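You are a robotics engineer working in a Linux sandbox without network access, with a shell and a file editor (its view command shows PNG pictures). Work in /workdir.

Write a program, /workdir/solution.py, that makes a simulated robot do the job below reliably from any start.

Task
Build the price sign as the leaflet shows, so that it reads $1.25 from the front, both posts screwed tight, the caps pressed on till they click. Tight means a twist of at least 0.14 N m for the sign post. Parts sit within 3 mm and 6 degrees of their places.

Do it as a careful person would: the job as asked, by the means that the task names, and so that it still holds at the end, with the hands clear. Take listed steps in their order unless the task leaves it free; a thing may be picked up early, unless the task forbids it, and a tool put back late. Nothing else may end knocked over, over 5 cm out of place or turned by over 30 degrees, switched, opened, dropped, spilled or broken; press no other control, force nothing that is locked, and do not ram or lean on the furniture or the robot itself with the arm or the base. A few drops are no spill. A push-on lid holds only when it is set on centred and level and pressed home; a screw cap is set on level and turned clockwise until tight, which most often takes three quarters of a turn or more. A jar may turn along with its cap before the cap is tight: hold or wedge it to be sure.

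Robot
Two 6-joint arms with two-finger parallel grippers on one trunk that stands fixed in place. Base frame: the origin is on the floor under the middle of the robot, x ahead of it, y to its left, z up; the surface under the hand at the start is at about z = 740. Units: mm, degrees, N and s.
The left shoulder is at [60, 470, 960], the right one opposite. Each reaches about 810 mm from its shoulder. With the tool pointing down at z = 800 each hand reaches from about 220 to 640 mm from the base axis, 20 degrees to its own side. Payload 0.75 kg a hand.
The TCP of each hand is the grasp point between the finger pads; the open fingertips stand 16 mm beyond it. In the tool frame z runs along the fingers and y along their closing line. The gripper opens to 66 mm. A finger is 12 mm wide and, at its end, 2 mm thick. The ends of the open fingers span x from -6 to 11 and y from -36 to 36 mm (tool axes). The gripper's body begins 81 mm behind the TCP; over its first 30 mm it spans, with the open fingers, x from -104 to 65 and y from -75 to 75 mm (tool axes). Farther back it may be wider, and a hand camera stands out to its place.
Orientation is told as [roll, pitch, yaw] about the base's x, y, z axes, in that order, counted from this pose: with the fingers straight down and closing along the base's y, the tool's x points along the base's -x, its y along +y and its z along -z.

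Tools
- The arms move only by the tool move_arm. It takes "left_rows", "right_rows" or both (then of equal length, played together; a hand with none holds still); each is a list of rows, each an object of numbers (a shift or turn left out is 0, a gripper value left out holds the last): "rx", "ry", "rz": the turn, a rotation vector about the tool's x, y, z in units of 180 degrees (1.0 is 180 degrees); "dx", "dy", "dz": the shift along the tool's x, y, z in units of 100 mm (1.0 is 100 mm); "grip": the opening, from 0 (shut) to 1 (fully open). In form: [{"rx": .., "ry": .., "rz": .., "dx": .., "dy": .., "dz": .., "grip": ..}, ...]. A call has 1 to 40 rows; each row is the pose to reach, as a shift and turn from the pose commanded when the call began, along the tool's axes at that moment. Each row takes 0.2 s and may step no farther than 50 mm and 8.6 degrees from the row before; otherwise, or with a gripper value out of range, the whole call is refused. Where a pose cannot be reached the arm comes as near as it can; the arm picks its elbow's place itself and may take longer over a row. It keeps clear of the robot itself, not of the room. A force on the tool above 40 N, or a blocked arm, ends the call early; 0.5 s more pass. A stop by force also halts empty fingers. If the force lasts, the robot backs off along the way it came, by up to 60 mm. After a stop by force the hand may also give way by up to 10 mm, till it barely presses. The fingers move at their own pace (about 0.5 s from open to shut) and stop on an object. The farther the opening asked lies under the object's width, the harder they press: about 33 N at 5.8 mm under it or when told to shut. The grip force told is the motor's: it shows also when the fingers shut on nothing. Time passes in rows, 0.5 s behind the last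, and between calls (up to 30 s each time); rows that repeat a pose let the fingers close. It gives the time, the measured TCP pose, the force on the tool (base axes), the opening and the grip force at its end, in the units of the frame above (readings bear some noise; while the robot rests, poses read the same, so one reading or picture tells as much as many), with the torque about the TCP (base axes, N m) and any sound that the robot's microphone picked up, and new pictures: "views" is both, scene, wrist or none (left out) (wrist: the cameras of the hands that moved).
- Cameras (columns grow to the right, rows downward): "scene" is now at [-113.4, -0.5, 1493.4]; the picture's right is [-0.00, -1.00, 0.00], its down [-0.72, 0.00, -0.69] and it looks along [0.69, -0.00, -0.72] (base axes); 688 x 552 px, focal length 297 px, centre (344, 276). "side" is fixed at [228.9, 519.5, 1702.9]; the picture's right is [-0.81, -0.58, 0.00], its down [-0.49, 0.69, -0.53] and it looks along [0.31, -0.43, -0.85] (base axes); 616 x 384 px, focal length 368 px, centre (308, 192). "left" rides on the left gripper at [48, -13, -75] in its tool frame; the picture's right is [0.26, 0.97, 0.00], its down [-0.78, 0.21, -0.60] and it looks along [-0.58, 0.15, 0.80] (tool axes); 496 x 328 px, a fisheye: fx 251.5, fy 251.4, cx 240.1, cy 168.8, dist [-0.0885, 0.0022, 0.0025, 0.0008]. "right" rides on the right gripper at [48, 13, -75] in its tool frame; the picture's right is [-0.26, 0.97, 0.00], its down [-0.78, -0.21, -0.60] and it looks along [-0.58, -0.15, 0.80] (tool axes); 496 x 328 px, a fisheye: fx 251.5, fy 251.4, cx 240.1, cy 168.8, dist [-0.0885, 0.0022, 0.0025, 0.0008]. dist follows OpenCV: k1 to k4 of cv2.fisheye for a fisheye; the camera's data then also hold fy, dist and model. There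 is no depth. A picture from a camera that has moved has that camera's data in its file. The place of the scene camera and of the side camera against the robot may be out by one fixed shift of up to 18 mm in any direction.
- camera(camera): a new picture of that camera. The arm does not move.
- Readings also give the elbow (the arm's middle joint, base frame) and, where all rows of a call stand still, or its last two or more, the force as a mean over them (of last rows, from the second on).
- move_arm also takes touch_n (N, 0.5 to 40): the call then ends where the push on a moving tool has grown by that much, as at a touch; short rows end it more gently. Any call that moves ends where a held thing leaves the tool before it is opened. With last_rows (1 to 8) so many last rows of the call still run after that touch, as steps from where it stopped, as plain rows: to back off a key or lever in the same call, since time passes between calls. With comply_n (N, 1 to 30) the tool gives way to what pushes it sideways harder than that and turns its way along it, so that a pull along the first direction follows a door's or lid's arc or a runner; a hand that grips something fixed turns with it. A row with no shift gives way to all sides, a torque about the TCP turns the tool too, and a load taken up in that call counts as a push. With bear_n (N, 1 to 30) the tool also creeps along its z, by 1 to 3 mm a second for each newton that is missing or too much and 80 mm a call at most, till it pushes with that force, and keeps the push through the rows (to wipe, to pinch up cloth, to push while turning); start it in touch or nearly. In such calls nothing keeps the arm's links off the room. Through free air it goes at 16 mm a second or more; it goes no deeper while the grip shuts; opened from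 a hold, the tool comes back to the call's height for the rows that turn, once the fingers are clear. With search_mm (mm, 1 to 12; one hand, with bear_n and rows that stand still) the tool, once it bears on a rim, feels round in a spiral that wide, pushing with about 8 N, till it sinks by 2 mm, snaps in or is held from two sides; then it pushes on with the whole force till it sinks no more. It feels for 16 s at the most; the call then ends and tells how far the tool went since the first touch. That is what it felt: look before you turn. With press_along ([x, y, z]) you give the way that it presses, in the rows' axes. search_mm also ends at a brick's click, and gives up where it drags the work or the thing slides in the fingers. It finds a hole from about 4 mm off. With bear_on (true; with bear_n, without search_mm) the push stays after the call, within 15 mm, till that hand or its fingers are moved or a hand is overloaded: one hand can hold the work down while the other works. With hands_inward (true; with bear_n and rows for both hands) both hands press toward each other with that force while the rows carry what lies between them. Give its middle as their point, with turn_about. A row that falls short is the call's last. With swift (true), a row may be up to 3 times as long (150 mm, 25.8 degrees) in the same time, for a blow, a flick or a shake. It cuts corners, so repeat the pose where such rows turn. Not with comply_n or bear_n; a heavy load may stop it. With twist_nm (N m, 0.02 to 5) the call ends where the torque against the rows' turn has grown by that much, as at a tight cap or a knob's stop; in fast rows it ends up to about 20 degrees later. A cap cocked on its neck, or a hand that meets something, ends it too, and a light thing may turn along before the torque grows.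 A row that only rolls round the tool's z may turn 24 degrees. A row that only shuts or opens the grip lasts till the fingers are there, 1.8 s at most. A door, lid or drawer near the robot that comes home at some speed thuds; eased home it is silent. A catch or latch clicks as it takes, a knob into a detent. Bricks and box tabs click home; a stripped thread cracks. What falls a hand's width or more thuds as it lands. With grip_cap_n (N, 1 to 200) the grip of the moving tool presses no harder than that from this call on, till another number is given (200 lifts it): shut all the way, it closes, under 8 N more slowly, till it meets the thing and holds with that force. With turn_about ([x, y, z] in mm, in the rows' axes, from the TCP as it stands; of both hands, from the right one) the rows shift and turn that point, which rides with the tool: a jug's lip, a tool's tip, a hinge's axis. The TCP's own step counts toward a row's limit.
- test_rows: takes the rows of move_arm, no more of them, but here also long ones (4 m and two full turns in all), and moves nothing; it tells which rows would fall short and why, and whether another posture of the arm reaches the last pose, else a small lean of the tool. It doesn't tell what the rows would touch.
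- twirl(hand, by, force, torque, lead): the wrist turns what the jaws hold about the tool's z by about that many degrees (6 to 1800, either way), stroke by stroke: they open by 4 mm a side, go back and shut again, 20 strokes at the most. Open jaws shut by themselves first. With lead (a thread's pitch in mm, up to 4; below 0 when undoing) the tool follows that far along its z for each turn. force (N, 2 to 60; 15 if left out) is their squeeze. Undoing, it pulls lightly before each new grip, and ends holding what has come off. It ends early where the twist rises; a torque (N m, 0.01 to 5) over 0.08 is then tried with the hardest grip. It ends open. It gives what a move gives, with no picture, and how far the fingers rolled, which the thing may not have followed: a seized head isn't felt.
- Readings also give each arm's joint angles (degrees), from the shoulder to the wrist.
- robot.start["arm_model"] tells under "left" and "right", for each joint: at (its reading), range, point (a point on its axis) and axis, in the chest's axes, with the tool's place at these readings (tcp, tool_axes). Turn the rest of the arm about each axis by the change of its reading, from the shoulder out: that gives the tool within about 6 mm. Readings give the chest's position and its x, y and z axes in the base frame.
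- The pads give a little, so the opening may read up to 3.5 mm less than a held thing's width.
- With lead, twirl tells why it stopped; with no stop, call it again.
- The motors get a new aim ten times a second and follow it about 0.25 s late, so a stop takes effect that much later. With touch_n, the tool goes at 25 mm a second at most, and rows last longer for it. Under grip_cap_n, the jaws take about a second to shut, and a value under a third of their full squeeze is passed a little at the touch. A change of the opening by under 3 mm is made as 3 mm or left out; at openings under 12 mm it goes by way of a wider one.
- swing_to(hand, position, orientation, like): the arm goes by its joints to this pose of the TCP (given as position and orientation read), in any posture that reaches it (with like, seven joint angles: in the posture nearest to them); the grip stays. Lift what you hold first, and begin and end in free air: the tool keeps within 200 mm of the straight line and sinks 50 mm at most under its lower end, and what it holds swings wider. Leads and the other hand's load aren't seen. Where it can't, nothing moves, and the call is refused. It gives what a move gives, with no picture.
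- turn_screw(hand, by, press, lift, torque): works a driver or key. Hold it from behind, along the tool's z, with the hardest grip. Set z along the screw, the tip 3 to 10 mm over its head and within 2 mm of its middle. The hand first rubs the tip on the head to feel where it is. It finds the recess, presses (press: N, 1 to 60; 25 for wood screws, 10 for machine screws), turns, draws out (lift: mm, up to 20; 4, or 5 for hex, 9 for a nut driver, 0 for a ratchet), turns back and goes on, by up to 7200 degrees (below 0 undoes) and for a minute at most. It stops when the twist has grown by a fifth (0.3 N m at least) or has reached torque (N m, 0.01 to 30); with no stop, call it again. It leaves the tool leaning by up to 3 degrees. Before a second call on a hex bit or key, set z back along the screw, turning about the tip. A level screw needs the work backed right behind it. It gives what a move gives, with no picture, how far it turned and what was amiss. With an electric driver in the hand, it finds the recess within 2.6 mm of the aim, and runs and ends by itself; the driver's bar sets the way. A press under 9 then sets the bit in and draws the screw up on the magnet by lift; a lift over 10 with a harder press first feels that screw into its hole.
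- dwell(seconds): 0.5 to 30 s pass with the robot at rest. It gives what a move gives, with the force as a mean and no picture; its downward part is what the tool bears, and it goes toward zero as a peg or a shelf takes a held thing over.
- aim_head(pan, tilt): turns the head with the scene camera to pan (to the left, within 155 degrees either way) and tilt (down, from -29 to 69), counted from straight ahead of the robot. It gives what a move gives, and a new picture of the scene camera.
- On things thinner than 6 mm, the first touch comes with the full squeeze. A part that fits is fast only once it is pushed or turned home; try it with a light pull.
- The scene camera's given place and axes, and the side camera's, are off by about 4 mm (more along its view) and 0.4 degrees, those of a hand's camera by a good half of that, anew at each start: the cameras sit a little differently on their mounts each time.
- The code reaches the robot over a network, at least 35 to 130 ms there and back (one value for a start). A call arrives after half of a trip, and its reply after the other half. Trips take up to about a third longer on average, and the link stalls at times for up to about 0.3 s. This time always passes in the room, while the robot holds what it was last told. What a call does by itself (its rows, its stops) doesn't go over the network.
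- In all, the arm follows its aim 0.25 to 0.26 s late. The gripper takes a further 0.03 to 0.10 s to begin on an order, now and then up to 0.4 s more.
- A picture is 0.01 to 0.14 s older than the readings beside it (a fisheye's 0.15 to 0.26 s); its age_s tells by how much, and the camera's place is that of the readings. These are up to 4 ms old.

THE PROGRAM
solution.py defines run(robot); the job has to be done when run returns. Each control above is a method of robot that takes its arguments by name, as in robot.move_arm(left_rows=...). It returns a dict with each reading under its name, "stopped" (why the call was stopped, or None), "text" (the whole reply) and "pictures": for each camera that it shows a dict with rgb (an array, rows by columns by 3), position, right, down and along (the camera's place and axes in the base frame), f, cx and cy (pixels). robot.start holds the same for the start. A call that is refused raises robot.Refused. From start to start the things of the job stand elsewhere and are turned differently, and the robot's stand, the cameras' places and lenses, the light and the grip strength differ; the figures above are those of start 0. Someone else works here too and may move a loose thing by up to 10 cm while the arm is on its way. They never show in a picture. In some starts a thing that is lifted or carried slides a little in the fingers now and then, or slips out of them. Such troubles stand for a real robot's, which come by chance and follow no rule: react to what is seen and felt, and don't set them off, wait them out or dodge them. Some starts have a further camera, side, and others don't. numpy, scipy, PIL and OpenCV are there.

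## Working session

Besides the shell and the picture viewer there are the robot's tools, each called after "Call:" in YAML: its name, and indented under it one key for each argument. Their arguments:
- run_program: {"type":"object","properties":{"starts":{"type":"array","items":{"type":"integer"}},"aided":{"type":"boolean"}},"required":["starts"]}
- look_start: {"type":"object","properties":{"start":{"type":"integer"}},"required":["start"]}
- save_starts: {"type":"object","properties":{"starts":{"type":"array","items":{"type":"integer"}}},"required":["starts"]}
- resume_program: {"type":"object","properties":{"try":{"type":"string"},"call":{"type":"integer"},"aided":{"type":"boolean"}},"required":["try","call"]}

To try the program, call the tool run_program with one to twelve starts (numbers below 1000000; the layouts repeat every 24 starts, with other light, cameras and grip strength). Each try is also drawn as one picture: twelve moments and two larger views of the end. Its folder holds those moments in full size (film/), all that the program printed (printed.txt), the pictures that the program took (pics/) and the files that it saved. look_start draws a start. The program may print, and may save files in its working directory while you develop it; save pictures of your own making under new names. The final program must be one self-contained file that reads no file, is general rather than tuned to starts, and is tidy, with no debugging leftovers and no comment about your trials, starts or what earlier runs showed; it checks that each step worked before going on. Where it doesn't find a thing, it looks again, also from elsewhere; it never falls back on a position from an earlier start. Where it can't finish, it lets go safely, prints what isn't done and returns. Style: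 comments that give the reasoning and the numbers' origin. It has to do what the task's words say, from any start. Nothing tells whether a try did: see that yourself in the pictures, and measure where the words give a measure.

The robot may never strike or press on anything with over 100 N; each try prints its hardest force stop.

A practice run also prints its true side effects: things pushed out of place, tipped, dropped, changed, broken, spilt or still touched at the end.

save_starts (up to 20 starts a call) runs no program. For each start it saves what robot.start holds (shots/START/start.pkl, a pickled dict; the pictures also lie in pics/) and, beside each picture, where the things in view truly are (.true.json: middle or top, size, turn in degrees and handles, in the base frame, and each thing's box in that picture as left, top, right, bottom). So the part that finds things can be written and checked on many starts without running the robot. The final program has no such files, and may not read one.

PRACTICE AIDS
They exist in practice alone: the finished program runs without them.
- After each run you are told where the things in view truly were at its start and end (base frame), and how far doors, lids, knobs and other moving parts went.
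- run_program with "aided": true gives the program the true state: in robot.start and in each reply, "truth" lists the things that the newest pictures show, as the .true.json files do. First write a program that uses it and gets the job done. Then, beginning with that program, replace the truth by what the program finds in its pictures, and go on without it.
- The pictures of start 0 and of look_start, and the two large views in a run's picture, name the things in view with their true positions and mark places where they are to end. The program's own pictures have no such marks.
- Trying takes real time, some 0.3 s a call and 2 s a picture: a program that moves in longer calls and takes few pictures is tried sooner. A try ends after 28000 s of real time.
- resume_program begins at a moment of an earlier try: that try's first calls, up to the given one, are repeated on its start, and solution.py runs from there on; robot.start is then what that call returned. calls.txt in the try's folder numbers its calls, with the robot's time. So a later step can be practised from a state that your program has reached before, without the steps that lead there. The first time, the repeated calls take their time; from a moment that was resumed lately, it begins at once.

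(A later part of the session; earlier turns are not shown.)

Call:
run_program:
  starts: [224,225,226,227,228,229,230,231,232,233,234,235]
  aided: true

```text
start 224: the program ran to its end; ended at 649 s after 443 calls; force stops 0; side effects: none; picture: runs/034_start224/film.png
truly, at the start (base frame, mm): sign base middle [476.0, 70.0, 755.0], turned 166.0 degrees; tile rail middle [377.0, -228.0, 750.0], turned -104.0 degrees; five tile middle [588.0, -162.0, 780.0], turned -90.0 degrees; dollar tile middle [588.0, -266.0, 780.0], turned -90.0 degrees; point tile middle [588.0, -318.0, 780.0], turned -90.0 degrees; two tile middle [653.0, -188.0, 812.0], turned -90.0 degrees; one tile middle [653.0, -292.0, 812.0], turned -90.0 degrees; grooved rail middle [457.0, -73.0, 751.0], turned 0.0 degrees; red header card middle [660.0, 320.0, 786.0], turned -90.0 degrees; white foot card middle [616.0, 320.0, 767.0], turned -90.0 degrees; sign post middle [567.0, 295.0, 813.0], turned 112.0 degrees; sign post middle [503.0, 254.0, 813.0], turned 79.0 degrees; post cap middle [374.0, 243.0, 751.0], turned 81.0 degrees; post cap middle [449.0, 463.0, 751.0], turned 124.0 degrees; divider middle [513.0, -635.0, 773.0], turned 0.0 degrees; divider middle [513.0, -595.0, 773.0], turned 0.0 degrees
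truly, at the end (base frame, mm): sign base middle [356.0, 120.0, 755.0], turned -28.0 degrees; tile rail middle [266.0, -33.0, 750.0], turned 106.0 degrees; five tile middle [588.0, -162.0, 780.0], turned -90.0 degrees; dollar tile middle [588.0, -266.0, 780.0], turned -90.0 degrees; point tile middle [588.0, -318.0, 780.0], turned -90.0 degrees; two tile middle [653.0, -188.0, 812.0], turned -90.0 degrees; one tile middle [653.0, -292.0, 812.0], turned -90.0 degrees; grooved rail middle [345.0, -74.0, 751.0], turned 105.0 degrees; red header card middle [660.0, 320.0, 786.0], turned -90.0 degrees; white foot card middle [616.0, 320.0, 767.0], turned -90.0 degrees; sign post middle [567.0, 295.0, 813.0], turned 112.0 degrees; sign post middle [503.0, 254.0, 813.0], turned 79.0 degrees; post cap middle [383.0, 405.0, 751.0], turned 111.0 degrees; post cap middle [449.0, 463.0, 751.0], turned 124.0 degrees; divider middle [513.0, -515.0, 773.0], turned 0.0 degrees; divider middle [513.0, -555.0, 773.0], turned 0.0 degrees
t=649.1 drop 0 of the tile rail: dropped on purpose; drop 1 of the grooved rail: dropped on purpose; drop 2 of the tile rail: dropped on purpose; drop 3 of the grooved rail: dropped on purpose; drop 4 of the tile rail: dropped on purpose; drop 5 of the grooved rail: dropped on purpose

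start 225: the program ran to its end; ended at 547 s after 296 calls; force stops 0; side effects: none; picture: runs/034_start225/film.png
truly, at the start (base frame, mm): sign base middle [355.0, 28.0, 755.0], turned -82.0 degrees; tile rail middle [507.0, 61.0, 750.0], turned 101.0 degrees; five tile middle [588.0, -162.0, 780.0], turned -90.0 degrees; dollar tile middle [588.0, -266.0, 780.0], turned -90.0 degrees; point tile middle [588.0, -318.0, 780.0], turned -90.0 degrees; two tile middle [653.0, -188.0, 812.0], turned -90.0 degrees; one tile middle [653.0, -292.0, 812.0], turned -90.0 degrees; grooved rail middle [417.0, -325.0, 751.0], turned 7.0 degrees; red header card middle [660.0, 320.0, 786.0], turned -90.0 degrees; white foot card middle [616.0, 320.0, 767.0], turned -90.0 degrees; sign post middle [586.0, 112.0, 813.0], turned 80.0 degrees; sign post middle [487.0, 324.0, 813.0], turned 91.0 degrees; post cap middle [561.0, 298.0, 751.0], turned 54.0 degrees; post cap middle [437.0, 474.0, 751.0], turned -50.0 degrees; divider middle [513.0, -635.0, 773.0], turned 0.0 degrees; divider middle [513.0, -595.0, 773.0], turned 0.0 degrees
truly, at the end (base frame, mm): sign base middle [337.0, 115.0, 755.0], turned -37.0 degrees; tile rail middle [429.0, 1.0, 765.0], turned 107.0 degrees; five tile middle [588.0, -162.0, 780.0], turned -90.0 degrees; dollar tile middle [588.0, -266.0, 780.0], turned -90.0 degrees; point tile middle [588.0, -318.0, 780.0], turned -90.0 degrees; two tile middle [653.0, -188.0, 812.0], turned -90.0 degrees; one tile middle [653.0, -292.0, 812.0], turned -90.0 degrees; grooved rail middle [417.0, -325.0, 751.0], turned 7.0 degrees; red header card middle [660.0, 320.0, 786.0], turned -90.0 degrees; white foot card middle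 [616.0, 320.0, 767.0], turned -90.0 degrees; sign post middle [586.0, 112.0, 813.0], turned 80.0 degrees; sign post middle [487.0, 324.0, 813.0], turned 91.0 degrees; post cap middle [561.0, 298.0, 751.0], turned 54.0 degrees; post cap middle [437.0, 474.0, 751.0], turned -50.0 degrees; divider middle [513.0, -515.0, 773.0], turned 0.0 degrees; divider middle [513.0, -555.0, 773.0], turned 0.0 degrees
t=547.0 drop 0 of the tile rail: dropped on purpose; drop 0 of the tile rail: the tile rail is not found; drop 0 of the tile rail: the tile rail is not found; drop 0 of the tile rail: the tile rail is not found; drop 0 of the tile rail: the tile rail is not found; FAILED drop 0 of the tile rail

start 226: the program ran to its end; ended at 902 s after 518 calls; force stops 0; side effects: none; picture: runs/034_start226/film.png
truly, at the start (base frame, mm): sign base middle [427.0, 148.0, 755.0], turned 3.0 degrees; tile rail middle [381.0, -97.0, 750.0], turned 134.0 degrees; five tile middle [588.0, -112.0, 780.0], turned -90.0 degrees; dollar tile middle [588.0, -216.0, 780.0], turned -90.0 degrees; point tile middle [588.0, -268.0, 780.0], turned -90.0 degrees; two tile middle [653.0, -138.0, 812.0], turned -90.0 degrees; one tile middle [653.0, -242.0, 812.0], turned -90.0 degrees; grooved rail middle [512.0, -204.0, 751.0], turned -92.0 degrees; red header card middle [660.0, 370.0, 786.0], turned -90.0 degrees; white foot card middle [616.0, 370.0, 767.0], turned -90.0 degrees; sign post middle [427.0, 319.0, 813.0], turned 126.0 degrees; sign post middle [350.0, 290.0, 813.0], turned 97.0 degrees; post cap middle [471.0, 385.0, 751.0], turned 94.0 degrees; post cap middle [443.0, 469.0, 751.0], turned 173.0 degrees; three tile middle [588.0, -164.0,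 780.0], turned -90.0 degrees; seven tile middle [653.0, -190.0, 812.0], turned -90.0 degrees
truly, at the end (base frame, mm): sign base middle [341.0, 109.0, 755.0], turned -18.0 degrees; tile rail middle [325.0, -32.0, 770.0], turned -138.0 degrees; five tile middle [588.0, -112.0, 780.0], turned -90.0 degrees; dollar tile middle [588.0, -216.0, 780.0], turned -90.0 degrees; point tile middle [588.0, -268.0, 780.0], turned -90.0 degrees; two tile middle [653.0, -138.0, 812.0], turned -90.0 degrees; one tile middle [653.0, -242.0, 812.0], turned -90.0 degrees; grooved rail middle [315.0, -125.0, 751.0], turned 138.0 degrees; red header card middle [660.0, 370.0, 786.0], turned -90.0 degrees; white foot card middle [616.0, 370.0, 767.0], turned -90.0 degrees; sign post middle [427.0, 319.0, 813.0], turned 126.0 degrees; sign post middle [350.0, 290.0, 813.0], turned 97.0 degrees; post cap middle [471.0, 385.0, 751.0], turned 94.0 degrees; post cap middle [443.0, 469.0, 751.0], turned 173.0 degrees; divider middle [513.0, -465.0, 773.0], turned 0.0 degrees; divider middle [513.0, -505.0, 773.0], turned 0.0 degrees
t=902.1 drop 0 of the tile rail: dropped on purpose; drop 1 of the grooved rail: dropped on purpose; drop 2 of the tile rail: dropped on purpose; drop 3 of the grooved rail: dropped on purpose; drop 4 of the tile rail: dropped on purpose; drop 4 of the tile rail: the tile rail is not found; drop 4 of the tile rail: the tile rail is not found; drop 4 of the tile rail: the tile rail is not found; drop 4 of the tile rail: the tile rail is not found; FAILED drop 4 of the tile rail; drop 5 of the grooved rail: dropped on purpose; EXC TimeUp()

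start 227: the program ran to its end; ended at 904 s after 508 calls; force stops 0; side effects: none; picture: runs/034_start227/film.png
truly, at the start (base frame, mm): sign base middle [467.0, 108.0, 755.0], turned 177.0 degrees; tile rail middle [603.0, -18.0, 750.0], turned 11.0 degrees; five tile middle [588.0, -112.0, 780.0], turned -90.0 degrees; dollar tile middle [588.0, -216.0, 780.0], turned -90.0 degrees; point tile middle [588.0, -268.0, 780.0], turned -90.0 degrees; two tile middle [653.0, -138.0, 812.0], turned -90.0 degrees; one tile middle [653.0, -242.0, 812.0], turned -90.0 degrees; grooved rail middle [410.0, -189.0, 751.0], turned 91.0 degrees; red header card middle [660.0, 370.0, 786.0], turned -90.0 degrees; white foot card middle [616.0, 370.0, 767.0], turned -90.0 degrees; sign post middle [545.0, 226.0, 813.0], turned 118.0 degrees; sign post middle [412.0, 275.0, 813.0], turned 104.0 degrees; post cap middle [462.0, 454.0, 751.0], turned 118.0 degrees; post cap middle [496.0, 536.0, 751.0], turned -140.0 degrees; three tile middle [588.0, -164.0, 780.0], turned -90.0 degrees; seven tile middle [653.0, -190.0, 812.0], turned -90.0 degrees
truly, at the end (base frame, mm): sign base middle [352.0, 117.0, 755.0], turned -18.0 degrees; tile rail middle [272.0, -46.0, 752.0], turned 77.0 degrees; five tile middle [588.0, -112.0, 780.0], turned -90.0 degrees; dollar tile middle [588.0, -216.0, 780.0], turned -90.0 degrees; point tile middle [588.0, -268.0, 780.0], turned -90.0 degrees; two tile middle [653.0, -138.0, 812.0], turned -90.0 degrees; one tile middle [653.0, -242.0, 812.0], turned -90.0 degrees; grooved rail middle [370.0, -82.0, 764.0], turned -26.0 degrees; red header card middle [660.0, 370.0, 786.0], turned -90.0 degrees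; white foot card middle [616.0, 370.0, 767.0], turned -90.0 degrees; sign post middle [545.0, 226.0, 813.0], turned 118.0 degrees; sign post middle [412.0, 275.0, 813.0], turned 104.0 degrees; post cap middle [462.0, 454.0, 751.0], turned 118.0 degrees; post cap middle [496.0, 536.0, 751.0], turned -140.0 degrees; three tile middle [588.0, -164.0, 780.0], turned -90.0 degrees; seven tile middle [653.0, -190.0, 812.0], turned -90.0 degrees
t=903.9 drop 0 of the tile rail: dropped on purpose; drop 1 of the grooved rail: dropped on purpose; drop 2 of the tile rail: dropped on purpose; drop 2 of the tile rail: the tile rail is not found; drop 2 of the tile rail: the tile rail is not found; drop 2 of the tile rail: the tile rail is not found; drop 2 of the tile rail: the tile rail is not found; FAILED drop 2 of the tile rail; drop 3 of the grooved rail: dropped on purpose; EXC TimeUp()

start 228: the program ran to its end; ended at 901 s after 523 calls; force stops 0; side effects: none; picture: runs/034_start228/film.png
truly, at the start (base frame, mm): sign base middle [457.0, 70.0, 755.0], turned 177.0 degrees; tile rail middle [420.0, -272.0, 750.0], turned -64.0 degrees; five tile middle [588.0, -162.0, 780.0], turned -90.0 degrees; dollar tile middle [588.0, -266.0, 780.0], turned -90.0 degrees; point tile middle [588.0, -318.0, 780.0], turned -90.0 degrees; two tile middle [653.0, -188.0, 812.0], turned -90.0 degrees; one tile middle [653.0, -292.0, 812.0], turned -90.0 degrees; grooved rail middle [534.0, -259.0, 751.0], turned -86.0 degrees; red header card middle [660.0, 320.0, 786.0], turned -90.0 degrees; white foot card middle [616.0, 320.0, 767.0], turned -90.0 degrees; sign post middle [394.0, 259.0, 813.0], turned 57.0 degrees; sign post middle [559.0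, 235.0, 813.0], turned 89.0 degrees; post cap middle [379.0, 376.0, 751.0], turned 83.0 degrees; post cap middle [463.0, 457.0, 751.0], turned 114.0 degrees; divider middle [513.0, -635.0, 773.0], turned 0.0 degrees; divider middle [513.0, -595.0, 773.0], turned 0.0 degrees
truly, at the end (base frame, mm): sign base middle [343.0, 100.0, 755.0], turned -39.0 degrees; tile rail middle [310.0, -19.0, 770.0], turned 26.0 degrees; five tile middle [588.0, -162.0, 780.0], turned -90.0 degrees; dollar tile middle [588.0, -266.0, 780.0], turned -90.0 degrees; point tile middle [588.0, -318.0, 780.0], turned -90.0 degrees; two tile middle [653.0, -188.0, 812.0], turned -90.0 degrees; one tile middle [653.0, -292.0, 812.0], turned -90.0 degrees; grooved rail middle [277.0, -140.0, 751.0], turned -63.0 degrees; red header card middle [660.0, 320.0, 786.0], turned -90.0 degrees; white foot card middle [616.0, 320.0, 767.0], turned -90.0 degrees; sign post middle [394.0, 259.0, 813.0], turned 57.0 degrees; sign post middle [559.0, 235.0, 813.0], turned 89.0 degrees; post cap middle [379.0, 376.0, 751.0], turned 83.0 degrees; post cap middle [463.0, 457.0, 751.0], turned 114.0 degrees; three tile middle [588.0, -214.0, 780.0], turned -90.0 degrees; seven tile middle [653.0, -240.0, 812.0], turned -90.0 degrees
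t=901.1 drop 0 of the tile rail: dropped on purpose; drop 1 of the grooved rail: dropped on purpose; drop 2 of the tile rail: dropped on purpose; drop 2 of the tile rail: the tile rail is not found; drop 2 of the tile rail: the tile rail is not found; drop 2 of the tile rail: the tile rail is not found; drop 2 of the tile rail: the tile rail is not found; FAILED drop 2 of the tile rail; drop 3 of the grooved rail: dropped on purpose; EXC TimeUp()

start 229: the program ran to its end; ended at 900 s after 544 calls; force stops 0; side effects: none; picture: runs/034_start229/film.png
truly, at the start (base frame, mm): sign base middle [410.0, 70.0, 755.0], turned 80.0 degrees; tile rail middle [385.0, -264.0, 750.0], turned 73.0 degrees; five tile middle [588.0, -162.0, 780.0], turned -90.0 degrees; dollar tile middle [588.0, -266.0, 780.0], turned -90.0 degrees; point tile middle [588.0, -318.0, 780.0], turned -90.0 degrees; two tile middle [653.0, -188.0, 812.0], turned -90.0 degrees; one tile middle [653.0, -292.0, 812.0], turned -90.0 degrees; grooved rail middle [472.0, -224.0, 751.0], turned -94.0 degrees; red header card middle [660.0, 320.0, 786.0], turned -90.0 degrees; white foot card middle [616.0, 320.0, 767.0], turned -90.0 degrees; sign post middle [396.0, 251.0, 813.0], turned 71.0 degrees; sign post middle [552.0, 290.0, 813.0], turned 85.0 degrees; post cap middle [360.0, 302.0, 751.0], turned 114.0 degrees; post cap middle [583.0, 342.0, 751.0], turned 124.0 degrees; divider middle [513.0, -635.0, 773.0], turned 0.0 degrees; divider middle [513.0, -595.0, 773.0], turned 0.0 degrees
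truly, at the end (base frame, mm): sign base middle [344.0, 112.0, 755.0], turned -23.0 degrees; tile rail middle [320.0, -24.0, 772.0], turned -157.0 degrees; five tile middle [588.0, -162.0, 780.0], turned -90.0 degrees; dollar tile middle [588.0, -266.0, 780.0], turned -90.0 degrees; point tile middle [588.0, -318.0, 780.0], turned -90.0 degrees; two tile middle [653.0, -188.0, 812.0], turned -90.0 degrees; one tile middle [653.0, -292.0, 812.0], turned -90.0 degrees; grooved rail middle [324.0, -109.0, 751.0], turned -45.0 degrees; red header card middle [660.0, 320.0, 786.0], turned -90.0 degrees; white foot card middle [616.0, 320.0, 767.0], turned -90.0 degrees; sign post middle [396.0, 251.0, 813.0], turned 71.0 degrees; sign post middle [552.0, 290.0, 813.0], turned 85.0 degrees; post cap middle [360.0, 302.0, 751.0], turned 114.0 degrees; post cap middle [583.0, 342.0, 751.0], turned 124.0 degrees; divider middle [513.0, -515.0, 773.0], turned 0.0 degrees; divider middle [513.0, -555.0, 773.0], turned 0.0 degrees
t=900.2 drop 0 of the tile rail: dropped on purpose; drop 0 of the tile rail: the tile rail is not where it was; drop 1 of the grooved rail: the grooved rail has slipped out; drop 1 of the grooved rail: dropped on purpose; drop 2 of the tile rail: dropped on purpose; drop 3 of the grooved rail: dropped on purpose; drop 4 of the tile rail: dropped on purpose; drop 4 of the tile rail: the tile rail is not found; drop 4 of the tile rail: the tile rail is not found; drop 4 of the tile rail: the tile rail is not found; drop 4 of the tile rail: the tile rail is not found; FAILED drop 4 of the tile rail; EXC TimeUp()

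start 230: the program ran to its end; ended at 613 s after 386 calls; force stops 0; side effects: none; picture: runs/034_start230/film.png
truly, at the start (base frame, mm): sign base middle [511.0, 88.0, 755.0], turned -9.0 degrees; tile rail middle [284.0, -102.0, 750.0], turned 95.0 degrees; five tile middle [588.0, -112.0, 780.0], turned -90.0 degrees; dollar tile middle [588.0, -216.0, 780.0], turned -90.0 degrees; point tile middle [588.0, -268.0, 780.0], turned -90.0 degrees; two tile middle [653.0, -138.0, 812.0], turned -90.0 degrees; one tile middle [653.0, -242.0, 812.0], turned -90.0 degrees; grooved rail middle [410.0, -192.0, 751.0], turned 66.0 degrees; red header card middle [660.0, 370.0, 786.0], turned -90.0 degrees; white foot card middle [616.0, 370.0, 767.0], turned -90.0 degrees; sign post middle [394.0, 254.0, 813.0], turned 88.0 degrees; sign post middle [463.0, 280.0, 813.0], turned 101.0 degrees; post cap middle [402.0, 379.0, 751.0], turned 94.0 degrees; post cap middle [388.0, 463.0, 751.0], turned -23.0 degrees; divider middle [513.0, -585.0, 773.0], turned 0.0 degrees; divider middle [513.0, -545.0, 773.0], turned 0.0 degrees
truly, at the end (base frame, mm): sign base middle [348.0, 100.0, 755.0], turned -19.0 degrees; tile rail middle [298.0, -56.0, 750.0], turned -60.0 degrees; five tile middle [588.0, -112.0, 780.0], turned -90.0 degrees; dollar tile middle [588.0, -216.0, 780.0], turned -90.0 degrees; point tile middle [588.0, -268.0, 780.0], turned -90.0 degrees; two tile middle [653.0, -138.0, 812.0], turned -90.0 degrees; one tile middle [653.0, -242.0, 812.0], turned -90.0 degrees; grooved rail middle [402.0, -101.0, 751.0], turned 120.0 degrees; red header card middle [660.0, 370.0, 786.0], turned -90.0 degrees; white foot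 card middle [616.0, 370.0, 767.0], turned -90.0 degrees; sign post middle [394.0, 254.0, 813.0], turned 88.0 degrees; sign post middle [463.0, 280.0, 813.0], turned 101.0 degrees; post cap middle [402.0, 379.0, 751.0], turned 94.0 degrees; post cap middle [388.0, 463.0, 751.0], turned -23.0 degrees; divider middle [513.0, -465.0, 773.0], turned 0.0 degrees; divider middle [513.0, -505.0, 773.0], turned 0.0 degrees
t=613.3 drop 0 of the tile rail: dropped on purpose; drop 1 of the grooved rail: dropped on purpose; drop 2 of the tile rail: dropped on purpose; drop 3 of the grooved rail: dropped on purpose; drop 4 of the tile rail: dropped on purpose; drop 5 of the grooved rail: dropped on purpose

start 231: the program ran to its end; ended at 901 s after 478 calls; force stops 0; side effects: none; picture: runs/034_start231/film.png
truly, at the start (base frame, mm): sign base middle [480.0, 81.0, 755.0], turned 142.0 degrees; tile rail middle [360.0, -224.0, 750.0], turned -29.0 degrees; five tile middle [588.0, -162.0, 780.0], turned -90.0 degrees; dollar tile middle [588.0, -266.0, 780.0], turned -90.0 degrees; point tile middle [588.0, -318.0, 780.0], turned -90.0 degrees; two tile middle [653.0, -188.0, 812.0], turned -90.0 degrees; one tile middle [653.0, -292.0, 812.0], turned -90.0 degrees; grooved rail middle [537.0, -186.0, 751.0], turned -94.0 degrees; red header card middle [660.0, 320.0, 786.0], turned -90.0 degrees; white foot card middle [616.0, 320.0, 767.0], turned -90.0 degrees; sign post middle [425.0, 255.0, 813.0], turned 88.0 degrees; sign post middle [494.0, 252.0, 813.0], turned 91.0 degrees; post cap middle [516.0, 420.0, 751.0], turned -140.0 degrees; post cap middle [361.0, 520.0, 751.0], turned 138.0 degrees; divider middle [513.0, -635.0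, 773.0], turned 0.0 degrees; divider middle [513.0, -595.0, 773.0], turned 0.0 degrees
truly, at the end (base frame, mm): sign base middle [346.0, 104.0, 755.0], turned -20.0 degrees; tile rail middle [340.0, -41.0, 750.0], turned 136.0 degrees; five tile middle [588.0, -162.0, 780.0], turned -90.0 degrees; dollar tile middle [588.0, -266.0, 780.0], turned -90.0 degrees; point tile middle [588.0, -318.0, 780.0], turned -90.0 degrees; two tile middle [653.0, -188.0, 812.0], turned -90.0 degrees; one tile middle [653.0, -292.0, 812.0], turned -90.0 degrees; grooved rail middle [322.0, -120.0, 751.0], turned 127.0 degrees; red header card middle [660.0, 320.0, 786.0], turned -90.0 degrees; white foot card middle [616.0, 320.0, 767.0], turned -90.0 degrees; sign post middle [425.0, 255.0, 813.0], turned 88.0 degrees; sign post middle [494.0, 252.0, 813.0], turned 91.0 degrees; post cap middle [516.0, 420.0, 751.0], turned -140.0 degrees; post cap middle [361.0, 520.0, 751.0], turned 138.0 degrees; three tile middle [588.0, -214.0, 780.0], turned -90.0 degrees; seven tile middle [653.0, -240.0, 812.0], turned -90.0 degrees
t=901.0 drop 0 of the tile rail: dropped on purpose; drop 1 of the grooved rail: dropped on purpose; drop 2 of the tile rail: dropped on purpose; drop 2 of the tile rail: the tile rail is not found; drop 2 of the tile rail: the tile rail is not found; drop 2 of the tile rail: the tile rail is not found; drop 2 of the tile rail: the tile rail is not found; FAILED drop 2 of the tile rail; drop 3 of the grooved rail: dropped on purpose; EXC TimeUp()

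start 232: the program ran to its end; ended at 677 s after 368 calls; force stops 0; side effects: none; picture: runs/034_start232/film.png
truly, at the start (base frame, mm): sign base middle [398.0, 155.0, 755.0], turned 176.0 degrees; tile rail middle [448.0, -61.0, 750.0], turned 73.0 degrees; five tile middle [588.0, -162.0, 780.0], turned -90.0 degrees; dollar tile middle [588.0, -266.0, 780.0], turned -90.0 degrees; point tile middle [588.0, -318.0, 780.0], turned -90.0 degrees; two tile middle [653.0, -188.0, 812.0], turned -90.0 degrees; one tile middle [653.0, -292.0, 812.0], turned -90.0 degrees; grooved rail middle [516.0, -337.0, 751.0], turned 110.0 degrees; red header card middle [660.0, 320.0, 786.0], turned -90.0 degrees; white foot card middle [616.0, 320.0, 767.0], turned -90.0 degrees; sign post middle [422.0, 246.0, 813.0], turned 125.0 degrees; sign post middle [480.0, 342.0, 813.0], turned 86.0 degrees; post cap middle [580.0, 426.0, 751.0], turned -134.0 degrees; post cap middle [504.0, 472.0, 751.0], turned 71.0 degrees; divider middle [513.0, -635.0, 773.0], turned 0.0 degrees; divider middle [513.0, -595.0, 773.0], turned 0.0 degrees
truly, at the end (base frame, mm): sign base middle [340.0, 118.0, 755.0], turned -22.0 degrees; tile rail middle [270.0, -55.0, 750.0], turned 52.0 degrees; five tile middle [588.0, -162.0, 780.0], turned -90.0 degrees; dollar tile middle [588.0, -266.0, 780.0], turned -90.0 degrees; point tile middle [588.0, -318.0, 780.0], turned -90.0 degrees; two tile middle [653.0, -188.0, 812.0], turned -90.0 degrees; one tile middle [653.0, -292.0, 812.0], turned -90.0 degrees; grooved rail middle [516.0, -337.0, 751.0], turned 110.0 degrees; red header card middle [660.0, 320.0, 786.0], turned -90.0 degrees; white foot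 card middle [616.0, 320.0, 767.0], turned -90.0 degrees; sign post middle [422.0, 246.0, 813.0], turned 125.0 degrees; sign post middle [480.0, 342.0, 813.0], turned 86.0 degrees; post cap middle [580.0, 426.0, 751.0], turned -134.0 degrees; post cap middle [504.0, 472.0, 751.0], turned 71.0 degrees; divider middle [513.0, -515.0, 773.0], turned 0.0 degrees; divider middle [513.0, -555.0, 773.0], turned 0.0 degrees
t=676.6 drop 0 of the tile rail: dropped on purpose; drop 0 of the tile rail: the tile rail is not found; drop 0 of the tile rail: the tile rail is not found; drop 0 of the tile rail: the tile rail is not found; drop 0 of the tile rail: the tile rail is not found; FAILED drop 0 of the tile rail

start 233: the program ran to its end; ended at 532 s after 272 calls; force stops 0; side effects: none; picture: runs/034_start233/film.png
truly, at the start (base frame, mm): sign base middle [465.0, 43.0, 755.0], turned -77.0 degrees; tile rail middle [525.0, -290.0, 750.0], turned -79.0 degrees; five tile middle [588.0, -162.0, 780.0], turned -90.0 degrees; dollar tile middle [588.0, -266.0, 780.0], turned -90.0 degrees; point tile middle [588.0, -318.0, 780.0], turned -90.0 degrees; two tile middle [653.0, -188.0, 812.0], turned -90.0 degrees; one tile middle [653.0, -292.0, 812.0], turned -90.0 degrees; grooved rail middle [383.0, -227.0, 751.0], turned -57.0 degrees; red header card middle [660.0, 320.0, 786.0], turned -90.0 degrees; white foot card middle [616.0, 320.0, 767.0], turned -90.0 degrees; sign post middle [544.0, 294.0, 813.0], turned 121.0 degrees; sign post middle [538.0, 225.0, 813.0], turned 111.0 degrees; post cap middle [416.0, 313.0, 751.0], turned -178.0 degrees; post cap middle [505.0, 379.0, 751.0], turned -143.0 degrees; three tile middle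 [588.0, -214.0, 780.0], turned -90.0 degrees; seven tile middle [653.0, -240.0, 812.0], turned -90.0 degrees
truly, at the end (base frame, mm): sign base middle [350.0, 112.0, 755.0], turned -35.0 degrees; tile rail middle [455.0, -176.0, 763.0], turned -138.0 degrees; five tile middle [588.0, -162.0, 780.0], turned -90.0 degrees; dollar tile middle [588.0, -266.0, 780.0], turned -90.0 degrees; point tile middle [588.0, -318.0, 780.0], turned -90.0 degrees; two tile middle [653.0, -188.0, 812.0], turned -90.0 degrees; one tile middle [653.0, -292.0, 812.0], turned -90.0 degrees; grooved rail middle [381.0, -228.0, 751.0], turned -57.0 degrees; red header card middle [660.0, 320.0, 786.0], turned -90.0 degrees; white foot card middle [616.0, 320.0, 767.0], turned -90.0 degrees; sign post middle [544.0, 294.0, 813.0], turned 121.0 degrees; sign post middle [538.0, 225.0, 813.0], turned 111.0 degrees; post cap middle [416.0, 313.0, 751.0], turned -178.0 degrees; post cap middle [505.0, 379.0, 751.0], turned -143.0 degrees; divider middle [513.0, -515.0, 773.0], turned 0.0 degrees; divider middle [513.0, -555.0, 773.0], turned 0.0 degrees
t=531.6 drop 0 of the tile rail: dropped on purpose; drop 0 of the tile rail: the tile rail is not found; drop 0 of the tile rail: the tile rail is not found; drop 0 of the tile rail: the tile rail is not found; drop 0 of the tile rail: the tile rail is not found; FAILED drop 0 of the tile rail

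start 234: the program ran to its end; ended at 745 s after 403 calls; force stops 0; side effects: none; picture: runs/034_start234/film.png
truly, at the start (base frame, mm): sign base middle [592.0, 65.0, 755.0], turned 113.0 degrees; tile rail middle [485.0, -279.0, 750.0], turned -76.0 degrees; five tile middle [588.0, -162.0, 780.0], turned -90.0 degrees; dollar tile middle [588.0, -266.0, 780.0], turned -90.0 degrees; point tile middle [588.0, -318.0, 780.0], turned -90.0 degrees; two tile middle [653.0, -188.0, 812.0], turned -90.0 degrees; one tile middle [653.0, -292.0, 812.0], turned -90.0 degrees; grooved rail middle [346.0, -134.0, 751.0], turned -106.0 degrees; red header card middle [660.0, 320.0, 786.0], turned -90.0 degrees; white foot card middle [616.0, 320.0, 767.0], turned -90.0 degrees; sign post middle [404.0, 183.0, 813.0], turned 123.0 degrees; sign post middle [417.0, 272.0, 813.0], turned 119.0 degrees; post cap middle [451.0, 353.0, 751.0], turned 106.0 degrees; post cap middle [394.0, 483.0, 751.0], turned -130.0 degrees; divider middle [513.0, -635.0, 773.0], turned 0.0 degrees; slotted shelf base middle [565.0, -810.0, 748.0], turned -90.0 degrees
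truly, at the end (base frame, mm): sign base middle [341.0, 111.0, 755.0], turned -31.0 degrees; tile rail middle [473.0, -287.0, 752.0], turned -70.0 degrees; five tile middle [588.0, -162.0, 780.0], turned -90.0 degrees; dollar tile middle [588.0, -266.0, 780.0], turned -90.0 degrees; point tile middle [588.0, -318.0, 780.0], turned -90.0 degrees; two tile middle [653.0, -188.0, 812.0], turned -90.0 degrees; one tile middle [653.0, -292.0, 812.0], turned -90.0 degrees; grooved rail middle [336.0, -237.0, 751.0], turned 150.0 degrees; red header card middle [660.0, 320.0, 786.0], turned -90.0 degrees; white foot card middle [616.0, 320.0, 767.0], turned -90.0 degrees; sign post middle [404.0, 183.0, 813.0], turned 123.0 degrees; sign post middle [417.0, 272.0, 813.0], turned 119.0 degrees; post cap middle [451.0, 353.0, 751.0], turned 106.0 degrees; post cap middle [394.0, 483.0, 751.0], turned -130.0 degrees; divider middle [513.0, -515.0, 773.0], turned 0.0 degrees; divider middle [513.0, -555.0, 773.0], turned 0.0 degrees
t=744.7 drop 0 of the tile rail: dropped on purpose; drop 0 of the tile rail: the tile rail is not found; drop 0 of the tile rail: the tile rail is not found; drop 0 of the tile rail: the tile rail is not found; drop 0 of the tile rail: the tile rail is not found; FAILED drop 0 of the tile rail

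start 235: the program ran to its end; ended at 701 s after 446 calls; force stops 0; side effects: none; picture: runs/034_start235/film.png
truly, at the start (base frame, mm): sign base middle [423.0, 99.0, 755.0], turned 164.0 degrees; tile rail middle [585.0, -61.0, 750.0], turned -8.0 degrees; five tile middle [588.0, -162.0, 780.0], turned -90.0 degrees; dollar tile middle [588.0, -266.0, 780.0], turned -90.0 degrees; point tile middle [588.0, -318.0, 780.0], turned -90.0 degrees; two tile middle [653.0, -188.0, 812.0], turned -90.0 degrees; one tile middle [653.0, -292.0, 812.0], turned -90.0 degrees; grooved rail middle [408.0, -171.0, 751.0], turned -91.0 degrees; red header card middle [660.0, 320.0, 786.0], turned -90.0 degrees; white foot card middle [616.0, 320.0, 767.0], turned -90.0 degrees; sign post middle [389.0, 253.0, 813.0], turned 80.0 degrees; sign post middle [380.0, 313.0, 813.0], turned 114.0 degrees; post cap middle [575.0, 319.0, 751.0], turned 66.0 degrees; post cap middle [600.0, 494.0, 751.0], turned 10.0 degrees; divider middle [513.0, -635.0, 773.0], turned 0.0 degrees; divider middle [513.0, -595.0, 773.0], turned 0.0 degrees
truly, at the end (base frame, mm): sign base middle [354.0, 114.0, 755.0], turned -29.0 degrees; tile rail middle [301.0, -42.0, 750.0], turned 120.0 degrees; five tile middle [588.0, -162.0, 780.0], turned -90.0 degrees; dollar tile middle [588.0, -266.0, 780.0], turned -90.0 degrees; point tile middle [588.0, -318.0, 780.0], turned -90.0 degrees; two tile middle [653.0, -188.0, 812.0], turned -90.0 degrees; one tile middle [653.0, -292.0, 812.0], turned -90.0 degrees; grooved rail middle [403.0, -82.0, 751.0], turned 120.0 degrees; red header card middle [660.0, 320.0, 786.0], turned -90.0 degrees; white foot card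 middle [616.0, 320.0, 767.0], turned -90.0 degrees; sign post middle [389.0, 253.0, 813.0], turned 80.0 degrees; sign post middle [380.0, 313.0, 813.0], turned 114.0 degrees; post cap middle [575.0, 319.0, 751.0], turned 66.0 degrees; post cap middle [600.0, 494.0, 751.0], turned 10.0 degrees; divider middle [513.0, -515.0, 773.0], turned 0.0 degrees; divider middle [513.0, -555.0, 773.0], turned 0.0 degrees
t=700.8 drop 0 of the tile rail: dropped on purpose; drop 1 of the grooved rail: dropped on purpose; drop 2 of the tile rail: dropped on purpose; drop 3 of the grooved rail: dropped on purpose; drop 4 of the tile rail: dropped on purpose; drop 5 of the grooved rail: dropped on purpose
```

```bash
cd /workdir; cp bak/final032.py solution.py; for d in runs/034_*; do echo "== $d"; grep -h '^DROP\|^!!\|^FAILED\|>take\|^== drop' $d/log.txt | cut -c1-210 | sed 's/array//g; s/ @ .*//' ; done | head -150
```

```text
== runs/034_start224
 >take #21 t=33.1 ('left', 'cap', ([0., 0., 7.]), 330, 0, 'est [369.4 237.5 751. ] true@21 [374.0, 243.0, 751.0] yaw 81.0 tilt 0')
== drop 0 of the tile rail #155 t=229.3 cpu=39
 >take #155 t=229.3 ('right', 'tile rail', ([ 0.,  0., 11.]), 0, 0, 'est [ 370.8 -236.4  750.1] true@155 [377.0, -228.0, 750.0] yaw -104.0 tilt 0')
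DROP at tile rail [ 371.01 -231.91  841.47] [ 0.05 -0.13  0.99]
DROPPED [([383.0, -224.0, 750.0], -114.0, 0)]
!! #172 t=250.9 drop 0 of the tile rail: dropped on purpose
 >take #182 t=270.3 ('right', 'tile rail', ([ 0.,  0., 11.]), 0, 0, 'est [ 376.6 -232.5  750.2] true@182 [383.0, -224.0, 750.0] yaw -114.0 tilt 0')
== drop 1 of the grooved rail #202 t=300.5 cpu=50
 >take #202 t=300.5 ('right', 'grooved rail', ([ 0.,  0., 11.]), 0, 0, 'est [452.1 -82.  750.8] true@202 [457.0, -73.0, 751.0] yaw 0.0 tilt 0')
DROP at grooved rail [424.05 -71.65 815.17] [ 0.07 -0.06  1.  ]
DROPPED [([431.0, -63.0, 751.0], -13.0, 0)]
!! #221 t=325.3 drop 1 of the grooved rail: dropped on purpose
 >take #230 t=343.4 ('right', 'grooved rail', ([ 0.,  0., 11.]), 180, 0, 'est [426.2 -71.  751.1] true@230 [431.0, -63.0, 751.0] yaw -13.0 tilt 0')
== drop 2 of the tile rail #251 t=373.6 cpu=63
 >take #251 t=373.6 ('right', 'tile rail', ([80.,  0., 11.]), 180, 0, 'est [257.7 -42.7 750.2] true@251 [262.0, -36.0, 750.0] yaw 106.0 tilt 0')
DROP at tile rail [259.84 -46.15 832.27] [-0.02  0.13  0.99]
DROPPED [([265.0, -42.0, 750.0], 105.0, 0)]
!! #269 t=395.0 drop 2 of the tile rail: dropped on purpose
 >take #278 t=413.2 ('right', 'tile rail', ([-80.,   0.,  11.]), 0, 0, 'est [260.4 -48.6 750.1] true@278 [265.0, -42.0, 750.0] yaw 105.0 tilt 0')
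== drop 3 of the grooved rail #299 t=437.4 cpu=75
 >take #299 t=437.4 ('right', 'grooved rail', ([ 0.,  0., 11.]), 180, 0, 'est [339.5 -76.4 751. ] true@299 [344.0, -69.0, 751.0] yaw 105.0 tilt 0')
DROP at grooved rail [340.74 -77.84 841.15] [-0.02  0.09  1.  ]
DROPPED [([341.0, -70.0, 751.0], 108.0, 0)]
!! #315 t=456.2 drop 3 of the grooved rail: dropped on purpose
 >take #324 t=473.9 ('right', 'grooved rail', ([ 0.,  0., 11.]), 0, 0, 'est [336.1 -78.2 751.1] true@324 [341.0, -70.0, 751.0] yaw 108.0 tilt 0')
== drop 4 of the tile rail #348 t=508.8 cpu=86
 >take #348 t=508.8 ('right', 'tile rail', ([-80.,   0.,  11.]), 0, 0, 'est [259.9 -39.9 750. ] true@348 [265.0, -34.0, 750.0] yaw 106.0 tilt 0')
DROP at tile rail [261.92 -42.44 787.2 ] [-0.02  0.01  1.  ]
DROPPED [([268.0, -37.0, 750.0], 101.0, 0)]
!! #366 t=533.0 drop 4 of the tile rail: dropped on purpose
 >take #375 t=550.7 ('right', 'tile rail', ([-80.,   0.,  11.]), 0, 0, 'est [263.6 -43.3 750.1] true@375 [268.0, -37.0, 750.0] yaw 101.0 tilt 0')
== drop 5 of the grooved rail #397 t=577.0 cpu=96
 >take #397 t=577.0 ('right', 'grooved rail', ([ 0.,  0., 11.]), 180, 0, 'est [340.1 -80.1 750.9] true@397 [345.0, -73.0, 751.0] yaw -74.0 tilt 0')
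DROP at grooved rail [338.04 -78.26 813.76] [ 0.09 -0.09  0.99]
DROPPED [([339.0, -70.0, 751.0], -83.0, 0)]
!! #413 t=595.3 drop 5 of the grooved rail: dropped on purpose
 >take #422 t=613.5 ('right', 'grooved rail', ([ 0.,  0., 11.]), 0, 0, 'est [333.7 -78.  751.1] true@422 [339.0, -70.0, 751.0] yaw -83.0 tilt 0')
== runs/034_start225
== drop 0 of the tile rail #95 t=138.7 cpu=25
 >take #95 t=138.7 ('left', 'tile rail', ([80.  ,  0.  , 12.56]), 180, 0, 'est [513.9  56.8 749.9] true@95 [507.0, 61.0, 750.0] yaw 101.0 tilt 0')
DROP at tile rail [435.53   0.19 814.62] [-0.04  0.07  1.  ]
DROPPED [([429.0, 1.0, 765.0], 107.0, 8)]
!! #113 t=163.9 drop 0 of the tile rail: dropped on purpose
!! #160 t=260.3 drop 0 of the tile rail: the tile rail is not found
!! #205 t=354.3 drop 0 of the tile rail: the tile rail is not found
!! #250 t=452.0 drop 0 of the tile rail: the tile rail is not found
!! #295 t=542.9 drop 0 of the tile rail: the tile rail is not found
FAILED drop 0 of the tile rail
== runs/034_start226
== drop 0 of the tile rail #61 t=94.7 cpu=23
 >take #61 t=94.7 ('right', 'tile rail', ([ 0.,  0., 11.]), 0, 0, 'est [383.5 -97.6 750.1] true@61 [381.0, -97.0, 750.0] yaw 134.0 tilt 0')
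DROP at tile rail [354.02 -74.94 860.15] [-0.05 -0.01  1.  ]
DROPPED [([354.0, -71.0, 750.0], 51.0, 0)]
!! #81 t=126.8 drop 0 of the tile rail: dropped on purpose
 >take #90 t=144.9 ('right', 'tile rail', ([ 0.,  0., 11.]), 0, 0, 'est [353.8 -73.3 750.2] true@90 [354.0, -71.0, 750.0] yaw 51.0 tilt 0')
== drop 1 of the grooved rail #112 t=174.8 cpu=35
 >take #112 t=174.8 ('right', 'grooved rail', ([ 0.,  0., 11.]), 0, 0, 'est [ 509.3 -205.6  750.9] true@112 [512.0, -204.0, 751.0] yaw -92.0 tilt 0')
DROP at grooved rail [ 508.55 -207.05  836.6 ] [ 0.03 -0.03  1.  ]
DROPPED [([520.0, -206.0, 751.0], -102.0, 0)]
!! #132 t=201.7 drop 1 of the grooved rail: dropped on purpose
 >take #141 t=217.8 ('right', 'grooved rail', ([-20.,   0.,  11.]), 0, 0, 'est [ 517.2 -208.2  751.2] true@141 [520.0, -206.0, 751.0] yaw -102.0 tilt 0')
== drop 2 of the tile rail #161 t=247.7 cpu=46
 >take #161 t=247.7 ('right', 'tile rail', ([ 0.,  0., 11.]), 180, 0, 'est [318.7 -41.1 750.1] true@161 [321.0, -40.0, 750.0] yaw -44.0 tilt 0')
DROP at tile rail [319.61 -46.44 763.58] [-0.04  0.07  1.  ]
DROPPED [([319.0, -47.0, 750.0], -41.0, 0)]
!! #177 t=270.2 drop 2 of the tile rail: dropped on purpose
 >take #186 t=288.5 ('right', 'tile rail', ([ 0.,  0., 11.]), 0, 0, 'est [317.1 -48.9 750.1] true@186 [319.0, -47.0, 750.0] yaw -41.0 tilt 0')
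== drop 3 of the grooved rail #209 t=316.0 cpu=57
 >take #209 t=316.0 ('right', 'grooved rail', ([ 0.,  0., 11.]), 180, 0, 'est [ 320.5 -119.5  751. ] true@209 [323.0, -117.0, 751.0] yaw 136.0 tilt 0')
DROP at grooved rail [ 323.   -122.23  814.67] [-0.14 -0.    0.99]
DROPPED [([321.0, -119.0, 751.0], 133.0, 0)]
!! #228 t=338.2 drop 3 of the grooved rail: dropped on purpose
 >take #237 t=356.1 ('right', 'grooved rail', ([ 0.,  0., 11.]), 0, 0, 'est [ 319.2 -120.6  751.2] true@237 [321.0, -119.0, 751.0] yaw 133.0 tilt 0')
== drop 4 of the tile rail #258 t=382.2 cpu=68
 >take #258 t=382.2 ('right', 'tile rail', ([ 0.,  0., 11.]), 0, 0, 'est [320.  -36.9 749.7] true@258 [322.0, -35.0, 750.0] yaw -45.0 tilt 0')
DROP at tile rail [324.18 -33.18 880.83] [-0.05 -0.06  1.  ]
DROPPED [([325.0, -31.0, 770.0], -138.0, 2)]
!! #277 t=407.4 drop 4 of the tile rail: dropped on purpose
!! #322 t=498.7 drop 4 of the tile rail: the tile rail is not found
!! #367 t=593.1 drop 4 of the tile rail: the tile rail is not found
!! #412 t=689.2 drop 4 of the tile rail: the tile rail is not found
!! #457 t=777.9 drop 4 of the tile rail: the tile rail is not found
FAILED drop 4 of the tile rail
== drop 5 of the grooved rail #457 t=777.9 cpu=225
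 >take #472 t=808.8 ('right', 'grooved rail', ([-80.,   0.,  11.]), 0, 15, 'est [ 319.2 -119.   751.2] true@472 [321.0, -117.0, 751.0] yaw 135.0 tilt 0')
DROP at grooved rail [ 313.6  -123.6   785.99] [0.07 0.05 1.  ]
DROPPED [([315.0, -125.0, 751.0], 138.0, 0)]
!! #490 t=831.4 drop 5 of the grooved rail: dropped on purpose
== runs/034_start227
== drop 0 of the tile rail #125 t=186.0 cpu=28
 >take #125 t=186.0 ('right', 'tile rail', ([-50.,   0.,  11.]), 0, 30, 'est [601.6 -22.  750.1] true@125 [603.0, -18.0, 750.0] yaw 11.0 tilt 0')
DROP at tile rail [599.64 -30.45 781.35] [-0.05  0.05  1.  ]
DROPPED [([601.0, -20.0, 750.0], 13.0, 0)]
!! #144 t=210.8 drop 0 of the tile rail: dropped on purpose
 >take #154 t=232.9 ('right', 'tile rail', ([-80.,   0.,  11.]), 0, 15, 'est [598.8 -23.7 750.1] true@154 [601.0, -20.0, 750.0] yaw 13.0 tilt 0')
== drop 1 of the grooved rail #177 t=264.4 cpu=40
 >take #177 t=264.4 ('right', 'grooved rail', ([ 0.,  0., 11.]), 0, 0, 'est [ 408.4 -191.6  751.1] true@177 [410.0, -189.0, 751.0] yaw 91.0 tilt 0')
DROP at grooved rail [ 407.13 -193.72  816.22] [0.06 0.05 1.  ]
DROPPED [([409.0, -193.0, 751.0], 112.0, 0)]
!! #195 t=285.9 drop 1 of the grooved rail: dropped on purpose
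 >take #204 t=302.7 ('right', 'grooved rail', ([ 0.,  0., 11.]), 0, 0, 'est [ 406.2 -196.1  751.2] true@204 [409.0, -193.0, 751.0] yaw 112.0 tilt 0')
== drop 2 of the tile rail #225 t=335.1 cpu=51
 >take #225 t=335.1 ('right', 'tile rail', ([ 0.,  0., 11.]), 0, 0, 'est [300.5 -58.8 750.2] true@225 [303.0, -57.0, 750.0] yaw 120.0 tilt 0')
DROP at tile rail [298.07 -62.33 866.73] [-0.02  0.07  1.  ]
DROPPED [([272.0, -46.0, 752.0], 77.0, 90)]
!! #244 t=364.1 drop 2 of the tile rail: dropped on purpose
!! #289 t=462.6 drop 2 of the tile rail: the tile rail is not found
!! #334 t=552.0 drop 2 of the tile rail: the tile rail is not found
!! #379 t=651.2 drop 2 of the tile rail: the tile rail is not found
!! #424 t=742.2 drop 2 of the tile rail: the tile rail is not found
FAILED drop 2 of the tile rail
== drop 3 of the grooved rail #424 t=742.2 cpu=218
 >take #439 t=770.8 ('right', 'grooved rail', ([50.,  0., 11.]), 0, 0, 'est [384.6 -80.4 751. ] true@439 [386.0, -78.0, 751.0] yaw -60.0 tilt 0')
DROP at grooved rail [368.85 -83.78 780.68] [0.04 0.01 1.  ]
DROPPED [([370.0, -82.0, 764.0], -26.0, 6)]
!! #460 t=796.8 drop 3 of the grooved rail: dropped on purpose
 >take #506 t=895.1 ('right', 'grooved rail', ([50.,  0., 11.]), 0, 0, 'est [270.6 -46.2 751.2] true@506 [272.0, -46.0, 752.0] yaw 77.0 tilt 90')
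== runs/034_start228
== drop 0 of the tile rail #140 t=200.6 cpu=30
 >take #140 t=200.6 ('right', 'tile rail', ([ 0.,  0., 11.]), 0, 0, 'est [ 424.4 -264.   750.1] true@140 [420.0, -272.0, 750.0] yaw -64.0 tilt 0')
DROP at tile rail [ 398.31 -182.75  797.57] [-0.07  0.08  0.99]
DROPPED [([402.0, -196.0, 750.0], -129.0, 0)]
!! #159 t=226.2 drop 0 of the tile rail: dropped on purpose
 >take #168 t=241.9 ('right', 'tile rail', ([ 0.,  0., 11.]), 0, 0, 'est [ 406.4 -187.9  750.1] true@168 [402.0, -196.0, 750.0] yaw -129.0 tilt 0')
== drop 1 of the grooved rail #188 t=270.6 cpu=41
 >take #188 t=270.6 ('right', 'grooved rail', ([ 0.,  0., 11.]), 0, 0, 'est [ 539.4 -250.8  750.8] true@188 [534.0, -259.0, 751.0] yaw -86.0 tilt 0')
DROP at grooved rail [ 459.89 -181.1   784.26] [-0.   -0.01  1.  ]
DROPPED [([454.0, -189.0, 751.0], -77.0, 0)]
!! #207 t=297.2 drop 1 of the grooved rail: dropped on purpose
 >take #216 t=313.9 ('right', 'grooved rail', ([ 0.,  0., 11.]), 0, 0, 'est [ 458.2 -180.   751.1] true@216 [454.0, -189.0, 751.0] yaw -77.0 tilt 0')
== drop 2 of the tile rail #238 t=342.9 cpu=53
 >take #238 t=342.9 ('right', 'tile rail', ([ 0.,  0., 11.]), 180, 0, 'est [301.4 -18.5 750. ] true@238 [297.0, -26.0, 750.0] yaw 120.0 tilt 0')
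DROP at tile rail [312.64 -13.75 894.2 ] [-0.04 -0.04  1.  ]
DROPPED [([307.0, -15.0, 770.0], 24.0, 2)]
!! #257 t=368.9 drop 2 of the tile rail: dropped on purpose
!! #302 t=463.1 drop 2 of the tile rail: the tile rail is not found
!! #347 t=550.8 drop 2 of the tile rail: the tile rail is not found
!! #392 t=649.3 drop 2 of the tile rail: the tile rail is not found
!! #437 t=738.5 drop 2 of the tile rail: the tile rail is not found
FAILED drop 2 of the tile rail
== drop 3 of the grooved rail #437 t=738.5 cpu=213
 >take #452 t=769.0 ('right', 'grooved rail', ([-50.,   0.,  11.]), 180, 0, 'est [ 299.7 -119.4  751.2] true@452 [293.0, -125.0, 751.0] yaw -61.0 tilt 0')
DROP at grooved rail [ 298.01 -122.7   837.04] [0.08 0.07 0.99]
DROPPED [([277.0, -140.0, 751.0], -63.0, 0)]
!! #469 t=790.4 drop 3 of the grooved rail: dropped on purpose
 >take #515 t=887.2 ('right', 'grooved rail', ([-20.,   0.,  11.]), 180, 0, 'est [ 283.3 -134.   751.2] true@515 [277.0, -140.0, 751.0] yaw -63.0 tilt 0')
== runs/034_start229
== drop 0 of the tile rail #113 t=164.3 cpu=25
 >take #113 t=164.3 ('right', 'tile rail', ([ 0.,  0., 11.]), 0, 0, 'est [ 380.  -268.2  750.1] true@113 [385.0, -264.0, 750.0] yaw 73.0 tilt 0')
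```

```bash
cd /workdir; cmp solution.py bak/final032.py && echo "solution = final032"; for d in runs/034_*; do grep -h '^DROP' $d/log.txt | paste - - | sed "s/^/${d#runs/034_start} /; s/DROP at //; s/DROPPED//" | cut -c1-140; done | awk '{print}' | grep -v ", 0)\]$"; echo; grep -h '^DROPPED' runs/034_*/log.txt | wc -l; grep -h -B1 "^DROPPED" runs/034_start23[12]/log.txt | grep DROP | cut -c1-140; ls runs/034_*/log.pk | wc -l
```

```text
solution = final032
225 tile rail [435.53   0.19 814.62] [-0.04  0.07  1.  ]	 [([429.0, 1.0, 765.0], 107.0, 8)]
226 tile rail [324.18 -33.18 880.83] [-0.05 -0.06  1.  ]	 [([325.0, -31.0, 770.0], -138.0, 2)]
227 tile rail [298.07 -62.33 866.73] [-0.02  0.07  1.  ]	 [([272.0, -46.0, 752.0], 77.0, 90)]
227 grooved rail [368.85 -83.78 780.68] [0.04 0.01 1.  ]	 [([370.0, -82.0, 764.0], -26.0, 6)]
228 tile rail [312.64 -13.75 894.2 ] [-0.04 -0.04  1.  ]	 [([307.0, -15.0, 770.0], 24.0, 2)]
229 tile rail [317.49 -34.41 885.59] [ 0.01 -0.08  1.  ]	 [([320.0, -24.0, 772.0], -157.0, 89)]
230 grooved rail [ 410.68 -154.38  828.92] [-0.04 -0.05  1.  ]	 [([426.0, -206.0, 751.0], 19.0, 180)]
230 tile rail [299.05 -62.56 803.73] [-0.05  0.08  1.  ]	 []
230 grooved rail [ 410.43 -106.98  812.19] [-0.06  0.03  1.  ]	 [([406.0, -103.0, 751.0], -63.0, 180)]
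230 grooved rail [ 396.75 -101.03  837.95] [ 0.05 -0.06  1.  ]	 []
231 tile rail [321.82 -40.61 789.96] [-0.04 -0.04  1.  ]	 [([366.0, 7.0, 750.0], 147.0, 180)]
233 tile rail [ 442.46 -176.64  830.04] [-0.02  0.01  1.  ]	 [([455.0, -176.0, 763.0], -138.0, 6)]
234 tile rail [ 486.29 -283.67  813.47] [0.02 0.14 0.99]	 [([473.0, -287.0, 752.0], -70.0, 90)]

45
DROP at tile rail [ 358.82 -221.09  793.26] [ 0.09 -0.04  0.99]
DROPPED [([359.0, -220.0, 750.0], -28.0, 0)]
DROP at grooved rail [ 457.71 -146.87  823.24] [ 0.   -0.06  1.  ]
DROPPED [([456.0, -146.0, 751.0], -75.0, 0)]
DROP at tile rail [321.82 -40.61 789.96] [-0.04 -0.04  1.  ]
DROPPED [([366.0, 7.0, 750.0], 147.0, 180)]
DROP at grooved rail [ 317.55 -122.99  808.  ] [-0.    0.01  1.  ]
DROPPED [([322.0, -120.0, 751.0], 127.0, 0)]
DROPPED [([270.0, -55.0, 750.0], 52.0, 0)]
12
```

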